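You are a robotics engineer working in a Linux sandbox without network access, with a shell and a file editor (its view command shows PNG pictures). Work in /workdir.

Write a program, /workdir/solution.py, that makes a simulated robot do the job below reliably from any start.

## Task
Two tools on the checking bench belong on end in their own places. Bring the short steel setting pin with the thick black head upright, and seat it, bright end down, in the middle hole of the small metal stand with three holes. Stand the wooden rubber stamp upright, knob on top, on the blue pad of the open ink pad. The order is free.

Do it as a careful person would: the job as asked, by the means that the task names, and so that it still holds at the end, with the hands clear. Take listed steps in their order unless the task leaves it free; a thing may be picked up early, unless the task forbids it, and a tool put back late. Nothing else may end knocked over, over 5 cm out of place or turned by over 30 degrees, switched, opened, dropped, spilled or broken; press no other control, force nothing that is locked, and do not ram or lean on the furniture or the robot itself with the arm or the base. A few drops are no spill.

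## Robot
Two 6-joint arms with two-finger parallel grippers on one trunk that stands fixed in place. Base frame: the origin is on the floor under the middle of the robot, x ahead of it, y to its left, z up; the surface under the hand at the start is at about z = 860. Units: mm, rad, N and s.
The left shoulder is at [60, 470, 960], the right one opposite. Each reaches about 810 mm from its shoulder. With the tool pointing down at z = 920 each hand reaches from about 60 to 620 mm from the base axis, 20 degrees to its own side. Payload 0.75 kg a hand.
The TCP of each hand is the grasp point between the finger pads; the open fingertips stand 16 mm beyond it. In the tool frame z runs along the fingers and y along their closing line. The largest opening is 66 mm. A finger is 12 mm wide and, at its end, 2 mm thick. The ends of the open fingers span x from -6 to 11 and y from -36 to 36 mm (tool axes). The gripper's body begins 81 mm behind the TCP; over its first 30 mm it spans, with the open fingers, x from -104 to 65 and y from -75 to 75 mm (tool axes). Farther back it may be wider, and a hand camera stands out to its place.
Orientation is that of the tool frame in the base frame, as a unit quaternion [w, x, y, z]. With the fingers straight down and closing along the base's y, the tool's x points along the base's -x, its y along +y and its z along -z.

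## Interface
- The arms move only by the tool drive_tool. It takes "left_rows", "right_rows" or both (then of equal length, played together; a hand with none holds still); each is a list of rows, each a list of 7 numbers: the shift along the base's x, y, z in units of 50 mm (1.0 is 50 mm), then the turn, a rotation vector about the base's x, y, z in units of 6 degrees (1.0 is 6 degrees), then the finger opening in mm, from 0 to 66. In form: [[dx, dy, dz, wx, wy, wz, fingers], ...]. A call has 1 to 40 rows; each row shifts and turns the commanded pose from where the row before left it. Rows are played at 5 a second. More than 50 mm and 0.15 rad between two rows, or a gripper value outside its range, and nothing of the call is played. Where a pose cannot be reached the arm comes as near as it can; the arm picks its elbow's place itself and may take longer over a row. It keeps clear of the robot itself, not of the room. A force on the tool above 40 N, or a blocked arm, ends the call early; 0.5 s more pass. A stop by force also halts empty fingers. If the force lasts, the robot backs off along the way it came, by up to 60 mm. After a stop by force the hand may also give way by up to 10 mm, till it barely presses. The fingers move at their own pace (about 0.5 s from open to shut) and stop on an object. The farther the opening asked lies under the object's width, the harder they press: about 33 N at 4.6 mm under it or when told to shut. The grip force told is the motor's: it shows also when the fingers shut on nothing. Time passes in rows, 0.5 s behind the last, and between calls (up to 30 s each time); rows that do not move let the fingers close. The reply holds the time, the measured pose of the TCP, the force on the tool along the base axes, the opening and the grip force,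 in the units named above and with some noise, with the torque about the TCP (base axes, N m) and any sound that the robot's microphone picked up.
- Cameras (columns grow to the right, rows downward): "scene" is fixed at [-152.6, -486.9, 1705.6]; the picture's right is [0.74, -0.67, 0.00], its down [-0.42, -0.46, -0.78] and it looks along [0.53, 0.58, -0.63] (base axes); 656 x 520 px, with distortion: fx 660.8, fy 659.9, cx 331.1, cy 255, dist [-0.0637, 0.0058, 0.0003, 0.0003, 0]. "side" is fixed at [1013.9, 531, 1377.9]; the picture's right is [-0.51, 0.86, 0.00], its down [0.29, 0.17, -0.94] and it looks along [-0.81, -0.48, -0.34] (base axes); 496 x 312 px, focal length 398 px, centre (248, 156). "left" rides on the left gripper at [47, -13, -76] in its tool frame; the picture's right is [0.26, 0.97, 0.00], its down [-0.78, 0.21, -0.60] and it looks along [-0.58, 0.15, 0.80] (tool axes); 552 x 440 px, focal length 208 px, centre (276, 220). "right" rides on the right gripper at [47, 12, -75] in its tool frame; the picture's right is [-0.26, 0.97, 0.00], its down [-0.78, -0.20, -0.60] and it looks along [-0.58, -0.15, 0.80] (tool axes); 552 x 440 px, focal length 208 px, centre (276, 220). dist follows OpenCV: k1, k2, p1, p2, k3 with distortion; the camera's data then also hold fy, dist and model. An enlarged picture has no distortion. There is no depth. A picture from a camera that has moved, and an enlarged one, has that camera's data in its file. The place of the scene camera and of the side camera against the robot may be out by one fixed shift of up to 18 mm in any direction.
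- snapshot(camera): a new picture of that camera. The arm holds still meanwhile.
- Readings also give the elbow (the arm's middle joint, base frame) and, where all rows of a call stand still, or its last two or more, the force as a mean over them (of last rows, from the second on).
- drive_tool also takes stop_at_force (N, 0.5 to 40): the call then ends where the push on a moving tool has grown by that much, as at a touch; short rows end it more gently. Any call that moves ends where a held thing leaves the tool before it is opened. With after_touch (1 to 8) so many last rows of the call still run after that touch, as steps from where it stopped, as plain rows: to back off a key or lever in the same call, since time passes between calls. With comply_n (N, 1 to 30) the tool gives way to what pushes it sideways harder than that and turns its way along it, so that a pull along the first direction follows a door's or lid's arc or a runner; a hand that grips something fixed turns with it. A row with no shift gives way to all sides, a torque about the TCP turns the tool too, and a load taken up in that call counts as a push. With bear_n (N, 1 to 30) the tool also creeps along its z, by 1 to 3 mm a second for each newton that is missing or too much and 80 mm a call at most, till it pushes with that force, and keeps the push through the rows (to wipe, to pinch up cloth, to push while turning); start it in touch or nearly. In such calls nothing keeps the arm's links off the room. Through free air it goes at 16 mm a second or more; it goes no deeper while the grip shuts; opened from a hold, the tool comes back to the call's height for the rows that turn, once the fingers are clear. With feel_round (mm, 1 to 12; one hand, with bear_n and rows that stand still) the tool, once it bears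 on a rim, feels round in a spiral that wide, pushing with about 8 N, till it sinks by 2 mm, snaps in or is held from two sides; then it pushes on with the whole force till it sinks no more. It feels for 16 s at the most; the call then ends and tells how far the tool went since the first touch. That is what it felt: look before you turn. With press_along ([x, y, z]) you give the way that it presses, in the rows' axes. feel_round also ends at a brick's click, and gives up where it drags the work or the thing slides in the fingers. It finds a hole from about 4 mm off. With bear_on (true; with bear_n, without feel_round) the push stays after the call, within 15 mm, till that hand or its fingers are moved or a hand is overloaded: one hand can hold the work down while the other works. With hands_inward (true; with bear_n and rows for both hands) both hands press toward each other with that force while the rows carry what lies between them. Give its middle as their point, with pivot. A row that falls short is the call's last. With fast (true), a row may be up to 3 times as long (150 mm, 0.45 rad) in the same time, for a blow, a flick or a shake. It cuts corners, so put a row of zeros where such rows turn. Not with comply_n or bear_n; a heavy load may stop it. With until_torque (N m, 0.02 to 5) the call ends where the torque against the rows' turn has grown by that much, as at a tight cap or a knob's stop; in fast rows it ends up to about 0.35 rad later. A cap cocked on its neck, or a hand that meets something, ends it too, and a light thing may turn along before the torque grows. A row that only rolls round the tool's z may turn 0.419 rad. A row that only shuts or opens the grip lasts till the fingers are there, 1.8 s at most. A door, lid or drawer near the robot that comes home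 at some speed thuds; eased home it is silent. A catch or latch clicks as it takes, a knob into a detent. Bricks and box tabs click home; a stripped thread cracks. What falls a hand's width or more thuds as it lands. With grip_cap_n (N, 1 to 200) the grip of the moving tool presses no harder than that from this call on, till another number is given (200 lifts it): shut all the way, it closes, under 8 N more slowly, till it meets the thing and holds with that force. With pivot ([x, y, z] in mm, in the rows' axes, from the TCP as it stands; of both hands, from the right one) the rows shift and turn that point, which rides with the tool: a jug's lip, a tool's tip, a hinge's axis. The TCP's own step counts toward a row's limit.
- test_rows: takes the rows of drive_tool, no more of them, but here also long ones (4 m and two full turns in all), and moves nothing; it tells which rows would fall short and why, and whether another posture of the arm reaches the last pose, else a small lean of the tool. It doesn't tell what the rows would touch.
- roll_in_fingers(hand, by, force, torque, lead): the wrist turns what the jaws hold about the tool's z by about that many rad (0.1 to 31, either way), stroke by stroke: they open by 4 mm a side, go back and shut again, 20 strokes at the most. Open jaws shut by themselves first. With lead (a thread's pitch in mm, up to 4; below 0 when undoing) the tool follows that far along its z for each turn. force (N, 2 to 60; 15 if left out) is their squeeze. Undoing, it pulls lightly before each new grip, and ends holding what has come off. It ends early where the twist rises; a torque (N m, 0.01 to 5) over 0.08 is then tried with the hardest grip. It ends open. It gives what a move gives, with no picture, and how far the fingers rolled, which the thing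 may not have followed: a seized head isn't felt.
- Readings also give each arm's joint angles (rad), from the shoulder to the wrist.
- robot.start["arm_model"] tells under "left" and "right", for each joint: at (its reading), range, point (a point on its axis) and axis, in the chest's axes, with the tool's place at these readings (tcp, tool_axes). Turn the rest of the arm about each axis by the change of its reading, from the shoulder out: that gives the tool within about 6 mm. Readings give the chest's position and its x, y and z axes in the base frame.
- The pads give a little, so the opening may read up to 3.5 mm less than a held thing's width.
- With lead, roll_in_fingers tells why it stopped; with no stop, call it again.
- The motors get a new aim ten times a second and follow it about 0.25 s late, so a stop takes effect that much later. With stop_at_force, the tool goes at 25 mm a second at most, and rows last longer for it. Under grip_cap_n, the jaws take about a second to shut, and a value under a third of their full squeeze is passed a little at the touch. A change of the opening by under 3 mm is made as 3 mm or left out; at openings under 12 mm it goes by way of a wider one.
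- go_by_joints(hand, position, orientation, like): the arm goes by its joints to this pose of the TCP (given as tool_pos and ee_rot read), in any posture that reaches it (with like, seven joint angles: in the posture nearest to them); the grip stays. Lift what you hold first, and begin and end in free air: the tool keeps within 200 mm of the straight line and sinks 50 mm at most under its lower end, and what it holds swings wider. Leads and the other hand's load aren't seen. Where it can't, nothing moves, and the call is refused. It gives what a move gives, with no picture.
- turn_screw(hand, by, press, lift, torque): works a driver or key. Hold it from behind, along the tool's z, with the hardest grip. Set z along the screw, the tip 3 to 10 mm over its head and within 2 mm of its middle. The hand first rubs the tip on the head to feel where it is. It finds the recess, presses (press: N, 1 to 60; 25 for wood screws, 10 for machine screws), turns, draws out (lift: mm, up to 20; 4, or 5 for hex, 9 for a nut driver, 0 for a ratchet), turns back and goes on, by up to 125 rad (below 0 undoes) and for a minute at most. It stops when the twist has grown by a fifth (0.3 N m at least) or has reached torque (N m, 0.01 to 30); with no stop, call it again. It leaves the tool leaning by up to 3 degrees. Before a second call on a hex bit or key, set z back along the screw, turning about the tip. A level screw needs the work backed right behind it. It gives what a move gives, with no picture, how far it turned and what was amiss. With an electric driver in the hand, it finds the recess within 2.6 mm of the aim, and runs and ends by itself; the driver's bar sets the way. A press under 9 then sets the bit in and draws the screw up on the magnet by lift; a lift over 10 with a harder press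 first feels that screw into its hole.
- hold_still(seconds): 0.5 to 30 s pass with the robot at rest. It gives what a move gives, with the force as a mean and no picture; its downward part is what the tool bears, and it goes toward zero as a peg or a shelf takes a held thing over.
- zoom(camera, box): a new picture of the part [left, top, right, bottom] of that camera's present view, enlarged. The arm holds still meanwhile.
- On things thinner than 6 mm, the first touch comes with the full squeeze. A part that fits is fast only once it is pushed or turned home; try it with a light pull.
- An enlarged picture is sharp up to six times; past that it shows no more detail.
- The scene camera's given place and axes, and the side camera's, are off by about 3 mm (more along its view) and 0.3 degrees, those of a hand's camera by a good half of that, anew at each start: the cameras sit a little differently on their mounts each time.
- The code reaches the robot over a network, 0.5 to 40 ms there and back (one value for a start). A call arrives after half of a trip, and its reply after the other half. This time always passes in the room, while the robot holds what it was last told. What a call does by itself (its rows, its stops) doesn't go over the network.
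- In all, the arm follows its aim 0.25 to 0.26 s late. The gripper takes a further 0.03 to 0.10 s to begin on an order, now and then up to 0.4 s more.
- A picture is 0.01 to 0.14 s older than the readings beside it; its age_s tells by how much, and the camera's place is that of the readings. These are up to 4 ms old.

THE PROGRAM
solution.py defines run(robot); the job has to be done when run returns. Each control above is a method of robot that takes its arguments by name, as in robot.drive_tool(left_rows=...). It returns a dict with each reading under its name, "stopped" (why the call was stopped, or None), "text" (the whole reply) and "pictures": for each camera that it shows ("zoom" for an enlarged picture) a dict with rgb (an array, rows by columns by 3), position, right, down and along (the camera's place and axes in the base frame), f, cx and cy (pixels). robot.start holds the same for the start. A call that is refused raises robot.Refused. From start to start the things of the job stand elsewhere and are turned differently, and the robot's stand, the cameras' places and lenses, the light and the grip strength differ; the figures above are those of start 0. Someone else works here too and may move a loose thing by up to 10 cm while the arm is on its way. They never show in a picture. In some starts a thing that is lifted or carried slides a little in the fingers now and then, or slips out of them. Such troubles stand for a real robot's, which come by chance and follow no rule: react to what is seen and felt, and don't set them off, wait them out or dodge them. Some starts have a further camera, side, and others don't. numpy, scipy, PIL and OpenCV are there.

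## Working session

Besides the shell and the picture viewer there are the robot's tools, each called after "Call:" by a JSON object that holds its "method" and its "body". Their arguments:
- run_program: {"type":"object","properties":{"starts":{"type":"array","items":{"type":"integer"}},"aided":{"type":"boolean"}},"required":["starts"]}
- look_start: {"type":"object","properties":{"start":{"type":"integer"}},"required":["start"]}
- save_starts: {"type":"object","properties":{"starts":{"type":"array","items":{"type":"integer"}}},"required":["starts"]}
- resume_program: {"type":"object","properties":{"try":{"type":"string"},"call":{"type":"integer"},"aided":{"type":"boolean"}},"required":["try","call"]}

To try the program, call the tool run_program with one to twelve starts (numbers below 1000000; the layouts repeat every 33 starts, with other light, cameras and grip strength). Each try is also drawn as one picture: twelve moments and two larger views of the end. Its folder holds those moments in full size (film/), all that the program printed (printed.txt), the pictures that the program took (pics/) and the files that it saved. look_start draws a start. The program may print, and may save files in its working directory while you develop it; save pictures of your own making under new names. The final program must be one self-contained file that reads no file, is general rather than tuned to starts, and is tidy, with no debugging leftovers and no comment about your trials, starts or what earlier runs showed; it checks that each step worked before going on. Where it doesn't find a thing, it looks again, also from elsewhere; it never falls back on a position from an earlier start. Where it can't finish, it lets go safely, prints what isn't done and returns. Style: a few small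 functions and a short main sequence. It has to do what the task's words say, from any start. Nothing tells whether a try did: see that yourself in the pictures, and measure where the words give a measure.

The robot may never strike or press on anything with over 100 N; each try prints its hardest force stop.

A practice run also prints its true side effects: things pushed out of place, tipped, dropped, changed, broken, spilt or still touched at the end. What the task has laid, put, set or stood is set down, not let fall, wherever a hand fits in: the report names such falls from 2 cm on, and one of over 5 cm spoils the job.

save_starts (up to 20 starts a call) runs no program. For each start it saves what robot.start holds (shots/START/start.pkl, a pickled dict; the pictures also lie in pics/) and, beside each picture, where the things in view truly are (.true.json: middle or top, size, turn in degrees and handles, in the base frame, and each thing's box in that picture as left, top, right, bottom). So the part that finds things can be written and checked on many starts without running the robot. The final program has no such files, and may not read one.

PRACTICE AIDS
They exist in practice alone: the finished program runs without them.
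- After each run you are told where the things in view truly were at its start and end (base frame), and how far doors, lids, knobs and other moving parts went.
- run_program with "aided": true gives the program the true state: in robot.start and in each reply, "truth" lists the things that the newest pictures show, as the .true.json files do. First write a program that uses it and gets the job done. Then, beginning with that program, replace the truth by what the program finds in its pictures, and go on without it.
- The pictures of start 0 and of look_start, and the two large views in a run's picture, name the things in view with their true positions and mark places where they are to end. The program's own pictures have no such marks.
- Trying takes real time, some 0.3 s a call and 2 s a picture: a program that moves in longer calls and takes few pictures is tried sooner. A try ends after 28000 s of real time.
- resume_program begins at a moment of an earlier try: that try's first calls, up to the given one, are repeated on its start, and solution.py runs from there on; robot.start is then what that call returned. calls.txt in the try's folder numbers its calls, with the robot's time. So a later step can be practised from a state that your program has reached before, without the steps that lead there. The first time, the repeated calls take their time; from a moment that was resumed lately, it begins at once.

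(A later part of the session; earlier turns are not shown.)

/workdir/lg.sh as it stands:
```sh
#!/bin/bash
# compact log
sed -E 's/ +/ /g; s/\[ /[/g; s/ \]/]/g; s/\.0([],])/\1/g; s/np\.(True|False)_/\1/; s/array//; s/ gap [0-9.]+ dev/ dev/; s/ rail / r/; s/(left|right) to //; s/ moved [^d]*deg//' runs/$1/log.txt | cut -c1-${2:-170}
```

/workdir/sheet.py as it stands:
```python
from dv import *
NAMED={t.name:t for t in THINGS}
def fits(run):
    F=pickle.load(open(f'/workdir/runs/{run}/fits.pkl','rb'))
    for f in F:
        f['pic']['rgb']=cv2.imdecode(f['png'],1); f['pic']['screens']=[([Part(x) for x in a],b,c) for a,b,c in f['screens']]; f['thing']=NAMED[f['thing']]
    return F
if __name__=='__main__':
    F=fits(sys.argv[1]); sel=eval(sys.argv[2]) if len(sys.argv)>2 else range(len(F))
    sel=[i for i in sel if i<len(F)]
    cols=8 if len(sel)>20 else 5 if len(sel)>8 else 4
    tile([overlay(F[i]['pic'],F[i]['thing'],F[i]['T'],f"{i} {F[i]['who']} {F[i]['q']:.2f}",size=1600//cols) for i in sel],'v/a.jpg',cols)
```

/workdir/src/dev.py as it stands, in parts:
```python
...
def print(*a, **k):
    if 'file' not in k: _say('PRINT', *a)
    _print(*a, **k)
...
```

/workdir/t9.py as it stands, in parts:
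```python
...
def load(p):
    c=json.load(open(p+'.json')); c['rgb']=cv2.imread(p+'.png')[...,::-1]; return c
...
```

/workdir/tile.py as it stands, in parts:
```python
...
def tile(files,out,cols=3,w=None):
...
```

View /workdir/runs/020_start12/film.png

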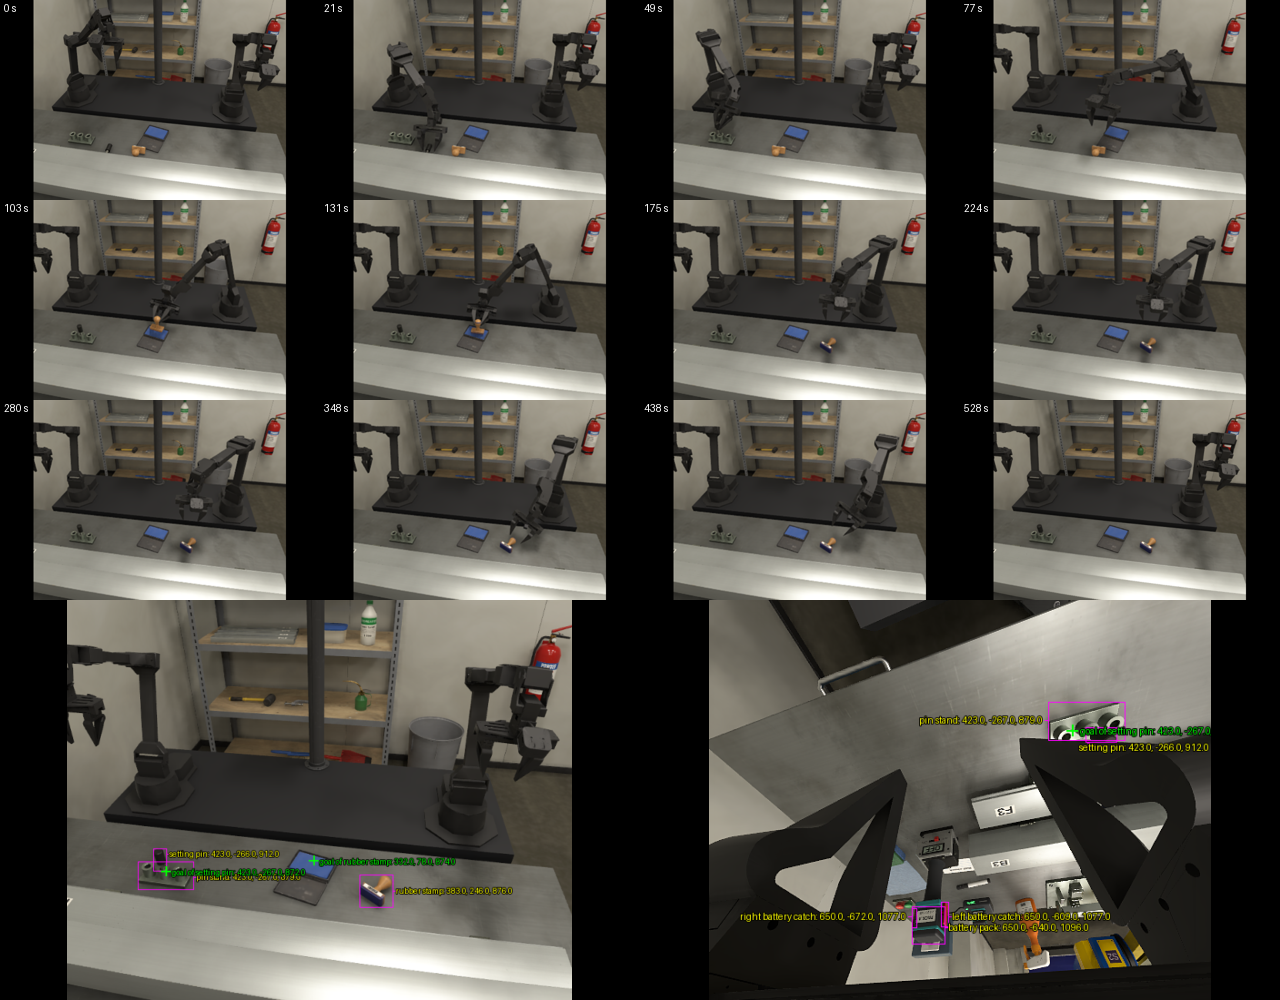

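```bash
cd /workdir && ./lg.sh 020_start12 200 | awk 'f||/^\[124/{f=1;print}' | sed 's/STOPPED.*/STOPPED/; s/PRINT the left arm stopped.*//' | sed -n 5,50p; export OMP_NUM_THREADS=1; python3 sheet.py 020_start12 "[39,41,42,43,44,45,46,48,49,53,54,56,57,58,59]"
```

```text
[128 162] EASE
[128 162] TOUCH True
[129 163.4] grip left 66 -> 63.0
[130 166.3] move [372.9 278.4 944.8] err [8.3 7.7 -5.1] 1.7deg F [-2.9 0. -8.9] dev [-7. 35. 0. 4. 16. -5.]
[131 171.8] swing [360.9 251.3 1006.5] z [17. -0. -98.] q [-0.7 -0. 1.8 0.1 1.2 -0.7] err [3.5 -0.2 5.7] r521.0 dev [-2. 22. 1. 2. 6. -10.]
[133 171.8] fit#56 examine stamp q=0.32 c=[392.2 253.3 873.1] tilt 90 true [383, 246, 876] tilt 89 yaw 56.0
[134 171.8] fit#57 examine stamp q=0.32 c=[390.6 252.5 877.1] tilt 88 true [383, 246, 876] tilt 89 yaw 56.0
[134 171.8] CONFIRMED left rubber stamp False
[134 171.8] COST 1.3
[134 171.8] PLAN left 62 direct True
[135 175.5] grip left 62 -> 61.8
[136 181.2] swing [357.4 287.7 932.6] z [27. -37. -89.] q [-0.4 -0.2 2.3 -0.4 0.6 -2.7] err [-0.2 1.3 4.7] r521.0 dev [-7. 26. -26. 33. 34. -21.]
[137 181.2] fit#58 track stamp q=0.35 c=[379.3 246.5 868.7] tilt 88 true [383, 246, 876] tilt 89 yaw 56.0
[138 184.1] move [354.9 271.9 897.2] err [-3.4 2.8 -1.1] 0.7deg F [1.8 -1.7 7.2] dev [-5. -12. -10. 42. 26. -39.]
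[139 184.1] fit#59 track stamp q=0.37 c=[377.2 240.8 869.3] tilt 89 true [383, 246, 876] tilt 89 yaw 56.0
[140 186.1] move [357.3 259.8 882.5] err [-2.9 5.5 -2.7] 1.3deg F [-12.5 11.1 11.4] dev [3. -19. 5. 58. 32. -63.]
[141 186.1] fit#60 track stamp q=0.39 c=[377.2 239.5 869.4] tilt 89 true [383, 246, 876] tilt 89 yaw 56.0
[142 187.8] STOPPED
left_tool_pos: [357.1, 261.8, 880.3]
left_ee_rot: [0.162, 0.925, -0.289, 0.187]
left_force: [-2.4, -0.6, -2]
left_ft_torque: [0, -0.3, 0.07]
left_finger_gap: 61.5
left_finger_force: 0.1
left_joint angles: [0.475, -0.005, 0, 2.328, 0.606, 0.452, 2.506]
left_elbow: [112, 443, 1260]
right_tool_pos: [300.4, -470.2, 1162.3]
right_ee_rot: [0.014, 0, 1, 0.014]
right_force: [-0.5,
[142 187.8] 
[143 188.9] grip left 66 -> 65.7
[144 191.9] move [342.3 282.9 938.7] err [-1.6 1. 3.4] 0.9deg F [-0.3 -1. -9.7] dev [-4. 16. 11. -6. -11. 4.]
[145 197.7] swing [362.7 239.5 1009.] z [17. -0. -98.] q [-0.7 -0. 1.8 0.1 1.3 -0.7] err [2.3 2.5 2.9] r521.0 dev [12. 15. -20. -16. 29. 8.]
[147 197.7] fit#61 examine stamp q=0.30 c=[393. 253.2 873.3] tilt 90 true [383, 246, 876] tilt 89 yaw 56.0
[148 197.7] fit#62 examine stamp q=0.31 c=[392.8 253.1 873.7] tilt 89 true [383, 246, 876] tilt 89 yaw 56.0
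[148 197.7] CONFIRMED left rubber stamp False
[148 197.7] COST 2.0
[148 197.7] PLAN left 62 direct True
[149 201.3] grip left 62 -> 62.1
[150 207.3] swing [360.7 291.9 927.4] z [25. -42. -87.] q [-0.4 -0.1 2.3 -0.5 0.6 -2.5] err [-1.4 0.7 1.5] r521.0 dev [-1. 16. -7. -2. 4. 8.]
[151 207.3] fit#63 track stamp q=0.34 c=[377.3 245.2 868.1] tilt 88 true [383, 246, 876] tilt 89 yaw 56.0
[152 210.2] move [353.6 271. 896.6] err [-5.6 3.1 -1.8] 1.0deg F [1.7 1.9 6.3] dev [-1. -14. -2. 8. 6. -13.]
[153 210.2] fit#64 track stamp q=0.39 c=[377. 240.7 869.1] tilt 89 true [383, 246, 876] tilt 89 yaw 56.0
[154 212.3] move [357.2 259.8 882.3] err [-3.3 3.7 -2.] 0.7deg F [-16.8 12.5 10.6] dev [9. -19. 10. 4. 15. -9.]
[155 212.3] fit#65 track stamp q=0.39 c=[377. 239.3 869.6] tilt 89 true [383, 246, 876] tilt 89 yaw 56.0
[156 214.1] STOPPED
```

View /workdir/v/a.jpg

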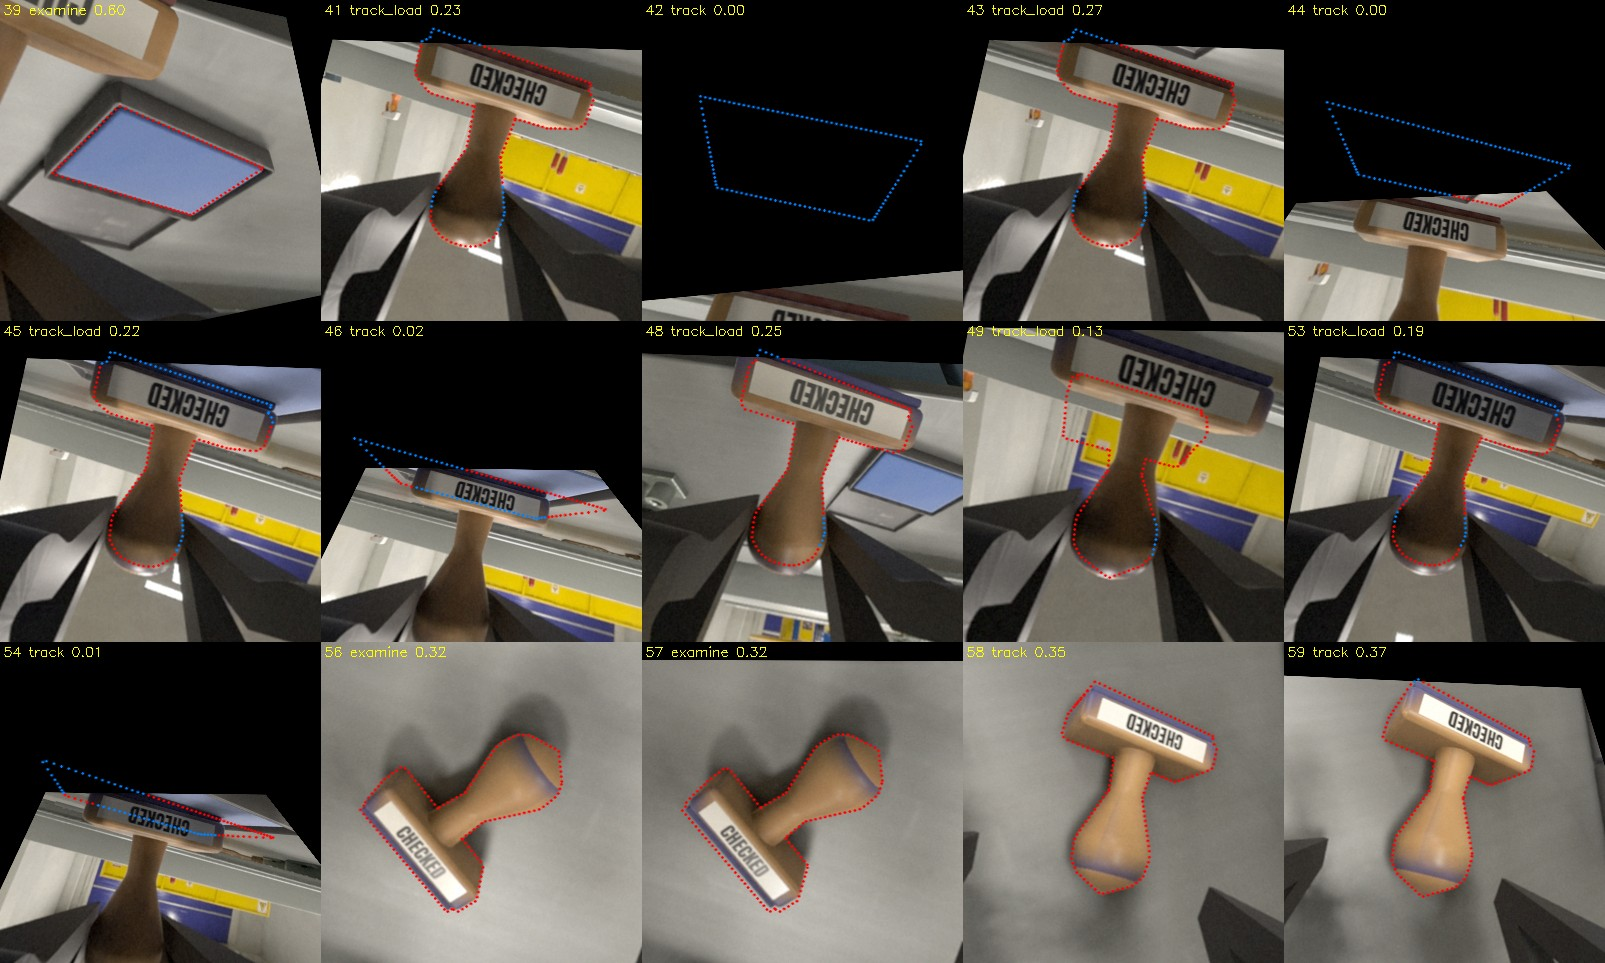

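```bash
cd /workdir && export OMP_NUM_THREADS=1 && cat > t25.py <<'E'
import pickle,sys,glob,numpy as np
np.set_printoptions(suppress=True,precision=1,linewidth=200,formatter={'float':lambda x:f'{x:5.1f}'})
P=[]
for f in sorted(glob.glob('runs/0[12][80]*/plays.pkl')): P.append((f[5:16],pickle.load(open(f,'rb'))))
def errors(plays,b):
    lag={'left':np.zeros(6),'right':np.zeros(6)}; E=[];W=[];Q=[];R=[]
    for side,q0,c0,C,q,loaded in plays:
        l=lag[side].copy(); prev=c0; l0=l.copy()
        for c in C: l=np.clip(l-(c-prev),-b,b); prev=c
        pred=(C[-1]-c0)+(l-l0)
        if abs(C[-1]-c0).max()<.15 and len(C)>1 and abs(C[-1]-c0).max()>0: E.append(q-q0-pred); W.append(pred); Q.append(q); R.append(l-l0)
        lag[side]=np.clip(l0+(q-C[-1])-(q0-c0),-b,b) if abs(C[-1]-c0).max()<.15 else l
    return np.array(E)*1e3,np.array(W)*1e3,np.array(Q),np.array(R)*1e3
if __name__=='__main__':
  for name,pl in P:
    out=[]
    for j in range(6):
        sc=[]
        for v in range(0,30):
            b=np.array([1.5,18,8,2,3,2.]); b[j]=v; sc.append(np.minimum(abs(errors(pl,b/1e3)[0][:,j]),12).mean())
        out.append(f'{np.argmin(sc):2d} ({min(sc):.1f}/{sc[0]:.1f})')
    print(name,' '.join(out))
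  E,W,Q,R=map(np.concatenate,zip(*[errors(pl,np.array([1.5,18,8,2,3,2.])/1e3) for n,pl in P]))
  for j in (1,2):
    rev=abs(R[:,j])>(20 if j==1 else 10)
    for lo,hi in ((.5,1),(1,1.4),(1.4,1.8),(1.8,2.6)):
        for sg in (1,-1):
            m=rev&(Q[:,2]>lo)&(Q[:,2]<hi)&(np.sign(R[:,j])==-sg)
            if m.sum(): print('joint',j,'elbow',lo,hi,'dir',sg,m.sum(),'overshoot',np.percentile(E[m,j]*sg,[10,50,90]))
E
python3 t25.py; cat > t26.py <<'E'
from sheet import *
F=fits('020_start12'); f=F[59]; rgb=f['pic']['rgb'].astype(np.float32)
l=np.log(rgb+20); r,g,b=l.transpose(2,0,1)
ims=[np.ascontiguousarray(rgb[...,::-1]).astype(np.uint8)]+[cv2.cvtColor((128+x*250).clip(0,255).astype(np.uint8),cv2.COLOR_GRAY2BGR) for x in (r-b,(r-g)*2)]
f=F[48]; rgb=f['pic']['rgb'].astype(np.float32); r,g,b=np.log(rgb+20).transpose(2,0,1)
ims+=[np.ascontiguousarray(rgb[...,::-1]).astype(np.uint8)]+[cv2.cvtColor((128+x*250).clip(0,255).astype(np.uint8),cv2.COLOR_GRAY2BGR) for x in (r-b,(r-g)*2)]
tile([cv2.resize(i,(530,420)) for i in ims],'v/a.jpg',3)
E
python3 t26.py
```

```text
018_start12  4 (1.3/2.2) 15 (4.7/6.1)  9 (3.1/5.4)  3 (6.7/7.2)  5 (3.1/4.6)  5 (4.9/6.5)
018_start15  4 (1.4/2.0) 23 (3.0/4.5)  9 (4.5/5.0)  4 (4.2/4.6)  1 (3.5/3.8)  4 (4.5/4.9)
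018_start30  3 (1.6/2.2) 20 (3.6/6.1)  9 (3.6/5.6)  3 (4.2/4.7)  3 (3.9/4.5)  4 (4.2/4.8)
018_start9/  3 (2.1/3.1) 22 (3.5/6.9)  9 (3.3/6.2)  5 (5.0/5.5)  7 (4.2/5.8)  3 (4.5/4.9)
020_start12  5 (2.7/3.5) 14 (4.5/6.6) 11 (3.8/6.7)  4 (5.6/5.8)  3 (4.5/4.9)  9 (6.1/6.9)
020_start17  3 (1.7/2.3) 22 (4.1/4.6)  7 (4.2/6.9)  4 (3.0/3.8)  8 (3.2/4.0)  2 (5.3/5.6)
020_start26  2 (1.3/2.0) 23 (4.3/4.5)  7 (3.1/6.1)  3 (4.8/5.5)  5 (3.0/4.0)  4 (4.0/5.7)
020_start30  4 (1.6/2.5) 19 (3.1/4.9)  8 (3.6/6.7)  5 (5.9/6.6)  4 (3.6/4.5)  6 (4.6/5.7)
020_start4/  4 (1.2/2.1) 15 (3.2/4.8) 11 (3.1/6.4)  5 (4.7/5.0)  0 (2.7/2.7)  9 (5.0/5.5)
020_start9/  3 (3.1/3.8) 24 (4.2/6.3) 11 (5.7/7.6)  2 (6.3/7.0)  5 (3.8/5.4)  6 (6.1/7.0)
joint 1 elbow 0.5 1 dir 1 4 overshoot [ -1.0   1.6   5.4]
joint 1 elbow 0.5 1 dir -1 8 overshoot [-14.9  -5.0   0.3]
joint 1 elbow 1 1.4 dir 1 15 overshoot [ -7.4  -3.0   7.7]
joint 1 elbow 1 1.4 dir -1 16 overshoot [-13.6  -5.2   1.7]
joint 1 elbow 1.4 1.8 dir 1 12 overshoot [ -6.9  -2.4   0.6]
joint 1 elbow 1.4 1.8 dir -1 11 overshoot [-17.7 -10.4  -1.1]
joint 1 elbow 1.8 2.6 dir 1 30 overshoot [ -2.2   6.2  11.4]
joint 1 elbow 1.8 2.6 dir -1 4 overshoot [ -4.3  -0.2   2.3]
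joint 2 elbow 0.5 1 dir 1 11 overshoot [ -8.4  -0.0  14.4]
joint 2 elbow 0.5 1 dir -1 9 overshoot [ -2.9   2.6  13.6]
joint 2 elbow 1 1.4 dir 1 23 overshoot [ -9.8   0.7   8.8]
joint 2 elbow 1 1.4 dir -1 25 overshoot [ -6.3  -0.4   6.5]
joint 2 elbow 1.4 1.8 dir 1 9 overshoot [ -2.9  -1.2   2.5]
joint 2 elbow 1.4 1.8 dir -1 16 overshoot [ -5.3  -0.2   5.1]
joint 2 elbow 1.8 2.6 dir 1 29 overshoot [ -3.3  -0.2   6.9]
joint 2 elbow 1.8 2.6 dir -1 26 overshoot [ -5.6  -0.6   2.6]
```

View /workdir/v/a.jpg

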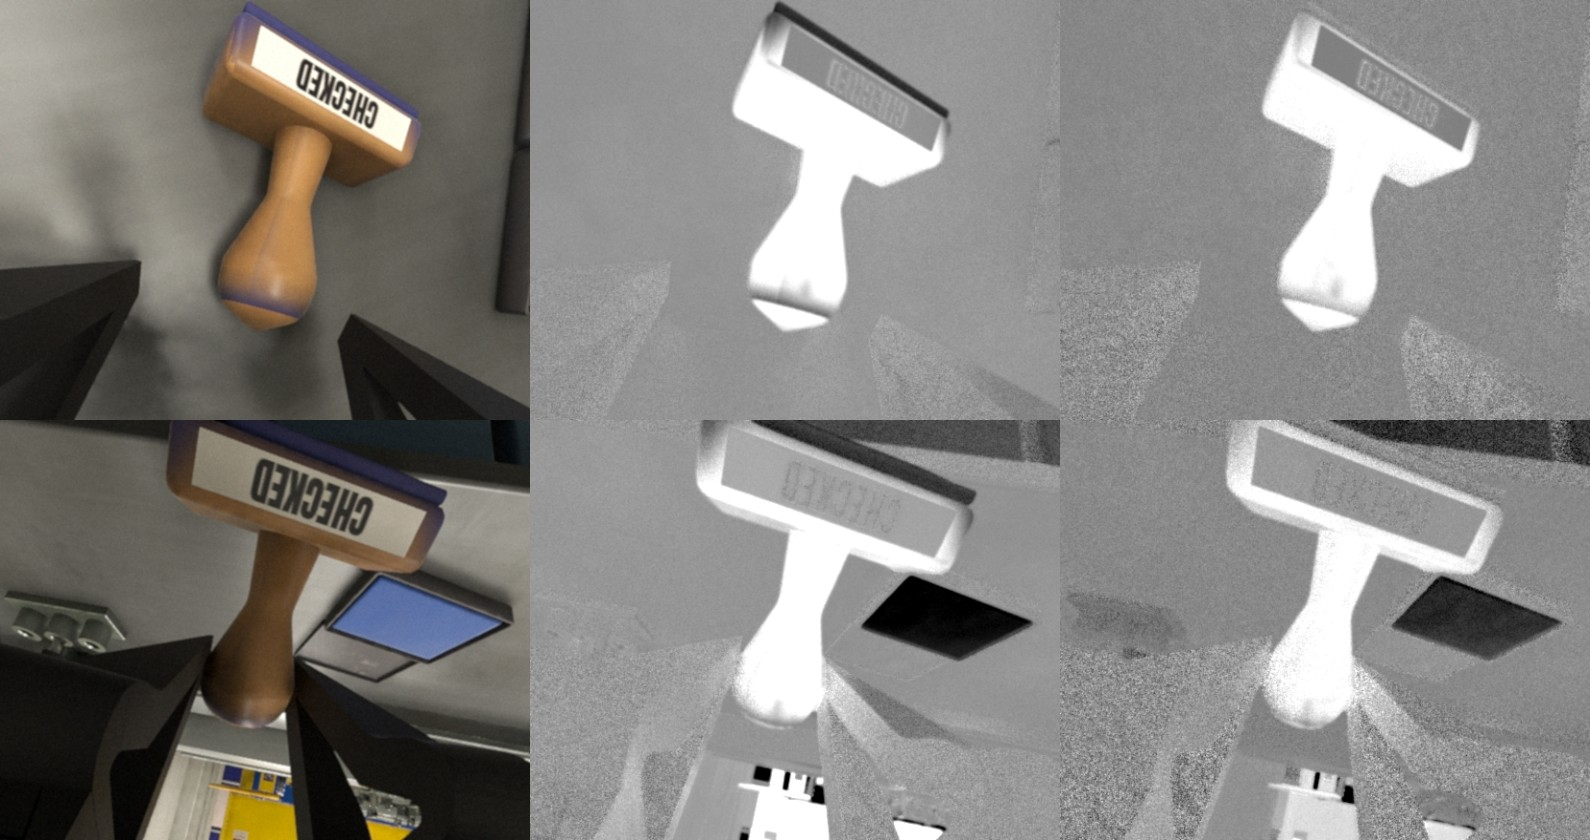

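```bash
cd /workdir; ls; wc -l src/*.py; cat mk.sh; cat src/geo.py src/shapes.py
```

```text
arm0.py
base.py
dv.py
e1.py
e2.py
e3.py
e4.py
e5.py
ed.py
exp.py
lg.sh
mk.sh
mont.py
pics
runs
shapefit.py
sheet.py
shots
solution.py
solution_011.py.bak
src
src_v1
src_v2
start0
summ.py
t1.py
t10.py
t11.py
t12.py
t13.py
t14.py
t15.py
t16.py
t17.py
t18.py
t19.py
t2.py
t20.py
t21.py
t22.py
t23.py
t24.py
t25.py
t26.py
t3.py
t4.py
t5.py
t6.py
t7.py
t8.py
t9.py
tile.py
v
vis0.py
  110 src/arm.py
  185 src/cell.py
   64 src/dev.py
   31 src/exp.py
   59 src/geo.py
  290 src/jobs.py
  104 src/shapes.py
  212 src/vision.py
 1055 total
#!/bin/bash
cd /workdir; cat src/geo.py src/shapes.py src/vision.py src/arm.py src/cell.py src/jobs.py > solution.py
for x in "$@"; do cat src/$x.py >> solution.py; done
python3 -c "compile(open('solution.py').read(),'s','exec')"
"""Seats the setting pin in the middle hole of its stand, and stands the rubber stamp on the ink pad.

Things are found by fitting their outlines to pictures. The arms' readings are a few degrees off, so
every close step is measured with the hand's own camera. Units are mm and rad; a pose is a 4 x 4 matrix.
"""
import cv2
import numpy as np
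from numpy.lib.stride_tricks import sliding_window_view
from numpy.linalg import inv, norm
from scipy.spatial import ConvexHull
from scipy.spatial.transform import Rotation

X, Y, Z = np.eye(3)
DEG = np.pi / 180
BENCH = 860.                                     # height of the bench top
RAIL_LOW, RAIL_LIP, RAIL_TOP = 885., 898., 905.  # underside, front edge and top of the flat rail along the bench


class Trouble(Exception):
    """A step did not work out; the job is taken up again from a fresh look."""


# ---------------------------------------------------------------- geometry

def first(entry):
    return entry[0]


def unit(v):
    return v / np.maximum(norm(v, axis=-1, keepdims=True), 1e-9)


def pose(R=np.eye(3), p=(0, 0, 0)):
    T = np.eye(4)
    T[:3, :3], T[:3, 3] = R[:3, :3], p
    return T


def shift(v):
    return pose(p=v)


def turn(vector, about=(0, 0, 0)):
    R = cv2.Rodrigues(np.array(vector, float))[0]
    return pose(R, about - R @ about)


def turn_between(A, B):
    return Rotation.from_matrix(B[:3, :3] @ A[:3, :3].T).as_rotvec()


def apply(T, points):
    return np.asarray(points, float) @ T[:3, :3].T + T[:3, 3]


def round_of(step):
    """Turns about z, all the way round in steps of so many degrees."""
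    return np.array([turn(Z * a * DEG) for a in range(0, 360, step)])


# ---------------------------------------------------------------- shapes

def lathe(profile, x=0):
    """The corners of a round body with these (radius, height) rings."""
    a = np.arange(28) * 2 * np.pi / 28
    return [(x + r * np.cos(b), r * np.sin(b), z) for r, z in profile for b in a]


def stack(*layers):
    """The corners of a body with these rectangular (x from, x to, y from, y to, z) layers."""
    return [(x, y, z) for x0, x1, y0, y1, z in layers for x in (x0, x1) for y in (y0, y1)]


def slab(*layers):
    return stack(*[(-length / 2, length / 2, -width / 2, width / 2, z) for length, width, z in layers])


class Part:
    """A convex body or a flat patch; look names the shade in which its outline shows."""

    def __init__(self, points, look=None):
        self.points, self.look = np.array(points, float), look
        solid = np.ptp(self.points[:, 2]) > 0
        self.planes = np.unique(ConvexHull(self.points).equations.round(4), axis=0) if solid else None

    def distance(self, points):
        return (points @ self.planes[:, :3].T + self.planes[:, 3]).max(1)

    def hides(self, eye, points, beyond=False):
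        """Which lines of sight pass through the part before (or also beyond) their points."""
        if self.planes is None:
            return np.zeros(len(points), bool)
        slope = (points - eye) @ self.planes[:, :3].T + 1e-9
        t = -(self.planes @ np.append(eye, 1) + .15) / slope
        return np.where(slope < 0, t, 0).max(1) < np.where(slope > 0, t, 9 if beyond else 1).min(1)


class Thing:
    """A rigid thing, upright in its own frame with the origin under its foot."""

    def __init__(self, name, shade, parts, rests, leans=(), width=None):
        self.name, self.shade, self.parts = name, shade, parts
        self.rests, self.leans = rests, list(leans)  # how it may lie on the bench, and against something
        self.width = width                           # its thickness where the fingers take it
        self.points = np.vstack([part.points for part in parts])
        self.middle = (self.points.min(0) + self.points.max(0)) / 2
        self.radius = norm(self.points - self.middle, axis=1).max()
        self.hull = Part(self.points[::1 + len(self.points) // 100])
        self.pose = None

    def centre(self, T=None):
        return apply(self.pose if T is None else T, self.middle)

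    def height(self, T):
        """How far it is above the bench in this pose."""
        return apply(T, self.points)[:, 2].min() - BENCH

    def resting(self, R, xy):
        T = shift(np.append(xy[:2], 0) - self.centre(R)) @ R
        return shift(-Z * self.height(T)) @ T


def leaning(axis, tilts, step):
    return [yaw @ turn(axis * tilt * DEG) for tilt in tilts for yaw in round_of(step)]


HOLE_TOP, HOLE_BOTTOM, HOLE_PITCH = 38., 12., 40.
PAD_TOP, PAD_SIZE, RUBBER_SIZE, BLOCK_SIZE = 14., (100, 62), (58, 26), (62, 30)

PIN = Thing('setting pin', 'dark', [
    Part(lathe([(5.2, 0), (5.9, .7), (5.9, 46)]), 'any'),
    Part(lathe([(11, 45), (11, 79.2), (9.2, 81)]), 'dark')],
    leaning(X, [90], 10), leaning(X, [0], 360) + leaning(X, [45, 68, 112], 15), width=22)
STAMP = Thing('rubber stamp', 'wood', [
    Part(slab((*RUBBER_SIZE, 0), (*RUBBER_SIZE, 4)), 'wood'),
    Part(slab((58, 26, 3), (61.5, 29.5, 5), (61.5, 29.5, 15), (58, 26, 17)), 'wood'),
    Part(lathe([(9, 16), (7.3, 36)]), 'wood'),
    Part(lathe([(7.3, 35.3), (15.7, 58), (15.8, 61), (14.9, 67.7), (11.7, 71.8), (.1, 78)]), 'wood')],
    leaning(X, [89], 15) + leaning(Y, [108], 15) + leaning(X, [0], 15), leaning(X, [18, 36, 54, 72, 105], 15), width=32)
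STAND = Thing('pin stand', 'any', [Part(slab((120, 50, 0), (120, 50, 11), (118, 48, 12)), 'any')] + [
    Part(lathe(profile, x), look) for x in (-HOLE_PITCH, 0, HOLE_PITCH) for profile, look in (
        ([(14.8, HOLE_BOTTOM - 1), (14.8, HOLE_TOP - .1)], 'any'), ([(14.8, HOLE_TOP)], 'any'), ([(8.2, HOLE_TOP)], 'any'))],
    leaning(X, [0], 10)[:18])
PAD = Thing('ink pad', 'blue', [Part(slab((*PAD_SIZE, PAD_TOP)), 'blue'), Part(slab((110, 72, 0), (110, 72, PAD_TOP - 1)))],
            leaning(X, [0], 10)[:18])
THINGS, TARGET = (PIN, STAMP, STAND, PAD), {PIN: STAND, STAMP: PAD}


def fingers(gap):
    """Both fingers at this opening, in the tool frame."""
    blade = stack((-2, 10, 0, 3, 16), (-13, 22, 0, 23, -42), (-17, 25, 0, 26, -81))
    knuckle = stack((8, 27, 8, 30, -44), (8, 27, 8, 30, -81))
    return [Part((np.array(body) + Y * gap / 2) * (1, side, 1)) for body in (blade, knuckle) for side in (-1, 1)]


BODY = [Part(stack((-108, 70, -80, 80, -77), (-108, 70, -80, 80, -115))), Part(slab((110, 110, -115), (110, 110, -250)))]


def rails(edge):
    """The flat rail with its front at this x, and the box rail behind it."""
    return [Part(stack(*[(edge + x0, edge + x1, -700, 700, z) for z in heights]))
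            for x0, x1, heights in ((0, 100, (RAIL_LOW, RAIL_TOP)), (128, 216, (RAIL_LOW, BENCH + 104)))]
```

```bash
cd /workdir; cat src/vision.py
```

```text
# ---------------------------------------------------------------- pictures

GOOD_FIT = {PIN: .42, STAND: .38, STAMP: .24, PAD: .18}  # the least quality of a fit that is believed
SURE_FIT = {PIN: .54, STAND: .5, STAMP: .45, PAD: .42}   # the quality that ends a search


def camera_pose(pic):
    return pose(np.array([pic['right'], pic['down'], pic['along']], float).T, pic['position'])


def project(pic, points):
    d = apply(inv(camera_pose(pic)), points)
    xy = d[..., :2] / np.maximum(d[..., 2:], 1e-3)
    k1, k2 = pic.get('dist', (0, 0))[:2]
    r2 = np.minimum((xy ** 2).sum(-1, keepdims=True), 2)
    return xy * (1 + k1 * r2 + k2 * r2 ** 2) * (pic['f'], pic.get('fy', pic['f'])) + (pic['cx'], pic['cy'])


def hidden(pic, points):
    """Which points lie behind one of the picture's screens: the fingers, the rails or another thing."""
    out = np.zeros(len(points), bool)
    for parts, place, beyond in pic['screens']:
        eye, local = apply(inv(place), pic['position']), apply(inv(place), points)
        for part in parts:
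            out |= part.hides(eye, local, beyond)
    return out


def blur(image, sigma):
    return cv2.GaussianBlur(image, (0, 0), float(sigma))


def shades(pic, grid):
    """The picture sampled at a grid of places: its shades by name, and where the grid is in view."""
    uv = (project(pic, grid) - .5).astype(np.float32)
    inside = ((uv > 1) & (uv < np.array(pic['rgb'].shape[1::-1]) - 2)).all(-1)
    stride = np.median(norm(np.diff(uv, axis=0), axis=-1)[inside[1:]]) if inside[1:].any() else 1
    rgb = pic['rgb'].astype(np.float32) + 1
    cast = np.median(rgb[::4, ::4] / rgb[::4, ::4].mean(-1, keepdims=True), axis=(0, 1))
    rgb = cv2.remap(blur(rgb / cast, np.clip(.45 * stride, .3, 4)), uv, None, cv2.INTER_LINEAR, borderMode=cv2.BORDER_REPLICATE)
    red, green, blue = np.log(rgb + 20).transpose(2, 0, 1)
    return {'grey': rgb.mean(-1) + 15, 'wood': np.maximum(red - blue, 0), 'blue': np.maximum(blue - red, 0)}, inside


def flat_view(pic, grid):
    """The shades at a grid of places, and which of these are in sight."""
    shade, inside = shades(pic, grid)
    inside[inside] = ~hidden(pic, grid[inside])
    return shade, inside


def rail_edge(pic, place, depth, width, share):
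    """The x of the first rise in brightness round a place that runs along y and has a share of the strongest, or None."""
    x, y = np.meshgrid(np.arange(-depth, depth, 1.), np.linspace(-width, width, 80), indexing='ij')
    rises = []
    for skew in np.arange(-4, 5) * .03:
        shade, inside = flat_view(pic, place + np.dstack([x + skew * y, y, 0 * x]))
        steps = zip(np.log(shade['grey'][4:] / shade['grey'][:-4]), inside[4:] & inside[:-4])
        rises.append(np.array([np.median(row[seen]) if seen.sum() > 25 else 0 for row, seen in steps]))
    rise = max(rises, key=max)
    strong = np.flatnonzero(rise > max(.08, share * rise.max()))
    return place[0] + x[strong[0] + rise[strong[0]:strong[0] + 6].argmax(), 0] + 2 if len(strong) else None


def spots(pic, thing, rail, count):
    """The places in front of the rail that look most like the thing."""
    x, y = np.meshgrid(np.arange(210, 660, 2.), np.arange(-520, 560, 2.), indexing='ij')
    grid = np.dstack([x, y, np.full_like(x, thing.centre(thing.resting(thing.rests[0], X))[2])])
    shade, inside = flat_view(pic, grid)
    if thing.shade == 'any':
        slope = np.array(np.gradient(np.log(blur(shade['grey'], 1))))
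        a, b = slope / (norm(slope, axis=0) + .03)
        aa, ab, bb = blur(a * a, 5), blur(a * b, 5), blur(b * b, 5)
        cue = blur(aa + bb - np.hypot(aa - bb, 2 * ab), 14)  # edges that run in all directions
    elif thing.shade == 'dark':
        cue = blur(cv2.morphologyEx(np.log(shade['grey']), cv2.MORPH_BLACKHAT, np.ones((1, 29))), 4)
    else:
        cue = blur(shade[thing.shade], thing.radius / 8)
    cue = cue * inside * (x < rail + 40)
    peaks = (cue == cv2.dilate(cue, np.ones((31, 31)))) & (cue > .25 * cue.max())
    return grid[peaks][np.argsort(-cue[peaks])[:count]]


class View:
    """The picture round a place, as a camera aimed at that place would see it at so many pixels to the mm."""

    FAINT = {'dark': .025, 'any': .02, 'wood': .05, 'blue': .05}  # the slope at which an edge counts half

    def __init__(self, pic, centre, radius, scale):
        self.pic, self.eye = pic, np.array(pic['position'], float)
        along = unit(centre - self.eye)
        down = unit(np.cross(along, pic['right']))
        self.axes = np.stack([np.cross(down, along), down, along], 1)
        self.scale, self.f, self.c = scale, scale * norm(centre - self.eye), int(radius * scale)
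        u, v = np.meshgrid(*[np.arange(-self.c, self.c + 1.)] * 2)
        self.shade, self.inside = shades(pic, self.eye + np.dstack([u, v, np.full_like(u, self.f)]) @ self.axes.T)
        self.slopes = {name: np.dstack(np.gradient(blur(image, .8))[::-1]) * self.inside[..., None] for name, image in self.shade.items()}
        self.slopes['dark'] = self.slopes['any'] = -self.slopes['grey'] / blur(self.shade['grey'], 3)[..., None]
        self.maps = {}

    def project(self, points):
        d = (points - self.eye) @ self.axes
        return d[..., :2] / np.maximum(d[..., 2:], 1) * self.f + self.c

    def outline(self, thing, T, step):
        """Points on the thing's outline with their outward normals and looks, and which of them are in sight."""
        eye, pieces = apply(inv(T), self.eye), []
        for part in [part for part in thing.parts if part.look]:
            uv = self.project(apply(T, part.points))
            ring = cv2.convexHull(uv.astype(np.float32), returnPoints=False).ravel()
            ring = np.append(ring, ring[0])
            sides = np.diff(uv[ring], axis=0)
            run = np.append(0, np.cumsum(norm(sides, axis=1)))
            share, i = np.modf(np.interp(np.arange(step / 2, run[-1], step), run, np.arange(len(ring))))
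            i = i.astype(int)
            points = part.points[ring[i]] + share[:, None] * (part.points[ring[i + 1]] - part.points[ring[i]])
            own = ~np.any([other.hides(eye, points, part.look == 'wood') for other in thing.parts if other is not part], 0)
            pieces.append((points[own], unit(sides[i[own], ::-1] * (1, -1)), np.full(own.sum(), part.look)))
        points, normals, looks = map(np.concatenate, zip(*pieces))
        points = apply(T, points)
        u, v = np.clip(self.project(points), 0, 2 * self.c).round().astype(int).T
        return points, normals, looks, self.inside[v, u] & ~hidden(self.pic, points)

    def coverage(self, thing, T):
        """The share of the thing's colour in this view that lies within its outline."""
        if thing.shade not in self.shade:
            return 1
        coloured = (self.shade[thing.shade] > .25) & self.inside
        covered = np.zeros(coloured.shape, np.uint8)
        for part in [part for part in thing.parts if part.look]:
            cv2.fillConvexPoly(covered, cv2.convexHull(self.project(apply(T, part.points)).clip(-1e4, 1e4).round().astype(np.int32)), 1)
        return covered[coloured].sum() / (coloured.sum() + 1)

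    def strength(self, look, slope, normal):
        """From 0 to 1, how well a slope of the shade marks an edge with this outward normal."""
        across = -(slope * normal).sum(-1)
        beside = slope[..., 0] * normal[..., 1] - slope[..., 1] * normal[..., 0]
        return np.maximum((abs(across) if look == 'any' else across) - 1.5 * abs(beside), 0) / self.FAINT[look]

    def match(self, thing, T, span):
        """The score and the pose of the best shift of the thing across the view, by up to span pixels."""
        points, normals, looks, seen = self.outline(thing, T, 3)
        u, v = np.clip(self.project(points), 0, 2 * self.c).round().astype(int).T
        heading = np.round(np.arctan2(normals[:, 1], normals[:, 0]) / (2 * np.pi) * 24).astype(int) % 24
        score = np.zeros((2 * span + 1,) * 2)
        for look in set(looks):
            if look not in self.maps:
                maps = [self.strength(look, self.slopes[look], R[:2, 0]).astype(np.float32) for R in round_of(15)]
                maps = np.array([blur(cv2.dilate(m / (m + 1), np.ones((3, 3))), 1) for m in maps])
                self.maps[look] = sliding_window_view(np.pad(maps, ((0, 0), (span, span), (span, span))), score.shape, (1, 2))
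            pick = seen & (looks == look)
            score += self.maps[look][heading[pick], v[pick], u[pick]].sum(0) / (.75 * seen.sum() + .25 * len(seen))
        dv, du = np.subtract(np.unravel_index(score.argmax(), score.shape), span)
        return score.max(), shift(self.axes @ (du, dv, 0) / self.scale) @ T

    def edges(self, uv, normals, looks, reach):
        """For each point: how far out along its normal the best edge within reach lies, and its merit."""
        s = np.arange(-reach, reach + .1, .5)
        at = (uv[:, None] + s[:, None] * normals[:, None]).astype(np.float32)
        power = np.zeros(at.shape[:2])
        for look in set(looks):
            pick = looks == look
            power[pick] = self.strength(look, cv2.remap(self.slopes[look], at[pick], None, cv2.INTER_CUBIC), normals[pick, None])
        before, here, after = power[:, :-2], power[:, 1:-1], power[:, 2:]
        merit = here / (here + 1) * ((here > before) & (here >= after))
        best = np.arange(len(uv)), (merit * np.exp(-(s[1:-1] / reach) ** 2)).argmax(1)
        fine = .25 * (before - after)[best] / np.minimum((before - 2 * here + after)[best], -1e-9)
        return s[best[1] + 1] + np.clip(fine, -.5, .5), merit[best]

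    def fit(self, thing, T, guess, firmness):
        """Draws the outline onto the edges, held to the guess by a 6 x 6 weight. Gives the quality and the pose."""
        if thing is PIN:  # its roll does not show, and must not drift
            firmness = firmness + 1e6 * np.outer(*[np.append(0 * Z, guess[:3, 2])] * 2)
        for reach in (12, 9, 7, 5, 4, 3, 3):
            points, normals, looks, seen = self.outline(thing, T, 3)
            if seen.mean() < .2 or seen.sum() < 20:
                return 0, T
            points, normals, centre = points[seen], normals[seen], thing.centre(T)
            uv = self.project(points)
            offset, merit = self.edges(uv, normals, looks[seen], reach)
            J = np.stack([((self.project(points + .01 * axis) - uv) * normals).sum(1) * 100 for axis in (X, Y, Z)], 1)
            J = np.hstack([J, np.cross(points - centre, J)])
            pull = firmness @ np.append(thing.centre(guess) - centre, turn_between(T, guess))
            step = np.zeros(6)
            for width in reach / np.array([2, 3, 4, 4]):
                weight = .15 * merit / (1 + ((J @ step - offset) / width) ** 2) ** 2 / width ** 2
                step = np.linalg.solve(J.T @ (J * weight[:, None]) + firmness, J.T @ (weight * offset) + pull)
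            T = shift(step[:3]) @ turn(step[3:], centre) @ T
        support = (merit * np.exp(-((J @ step - offset) / 1.5) ** 2)).sum() / (.75 * seen.sum() + .25 * len(seen))
        return support * self.coverage(thing, T), T


def firmness(mm, degrees, frame=np.eye(4)):
    """The weight of a guess that is good to so many mm and degrees, along and about the frame's axes."""
    R = np.kron(np.eye(2), frame[:3, :3])
    return R @ np.diag(np.append(np.ones(3) * mm, np.ones(3) * degrees * DEG) ** -2) @ R.T


def locate(pic, thing, guesses, span, firm):
    """The quality and the pose of the best fit near any of the guesses, up to span mm across the view."""
    centre = np.mean([thing.centre(T) for T in guesses], 0)
    coarse, fine = (View(pic, centre, 1.15 * thing.radius + span, scale) for scale in (1, 2.5))
    ranked = sorted(((*coarse.match(thing, T, span), T) for T in guesses), key=first, reverse=True)
    fits = [(*fine.fit(thing, T, guess, firm), guess) for _, T, guess in ranked[:6]]
    quality, T, guess = max(fits, key=first)
    if .15 < quality < SURE_FIT[thing] + .05:  # it may have caught on a shadow or a wrong edge
        nudges = [turn(way * 8 * DEG, thing.centre(T)) for way in (0 * X, X, Y, Z, -X, -Y, -Z)]
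        nudges += [shift(fine.axes @ way * 7) for way in (X, Y, -X, -Y)]
        fits += [fine.fit(thing, nudge @ T, guess, firm) for nudge in nudges]
    return max(fits, key=first)[:2]
```

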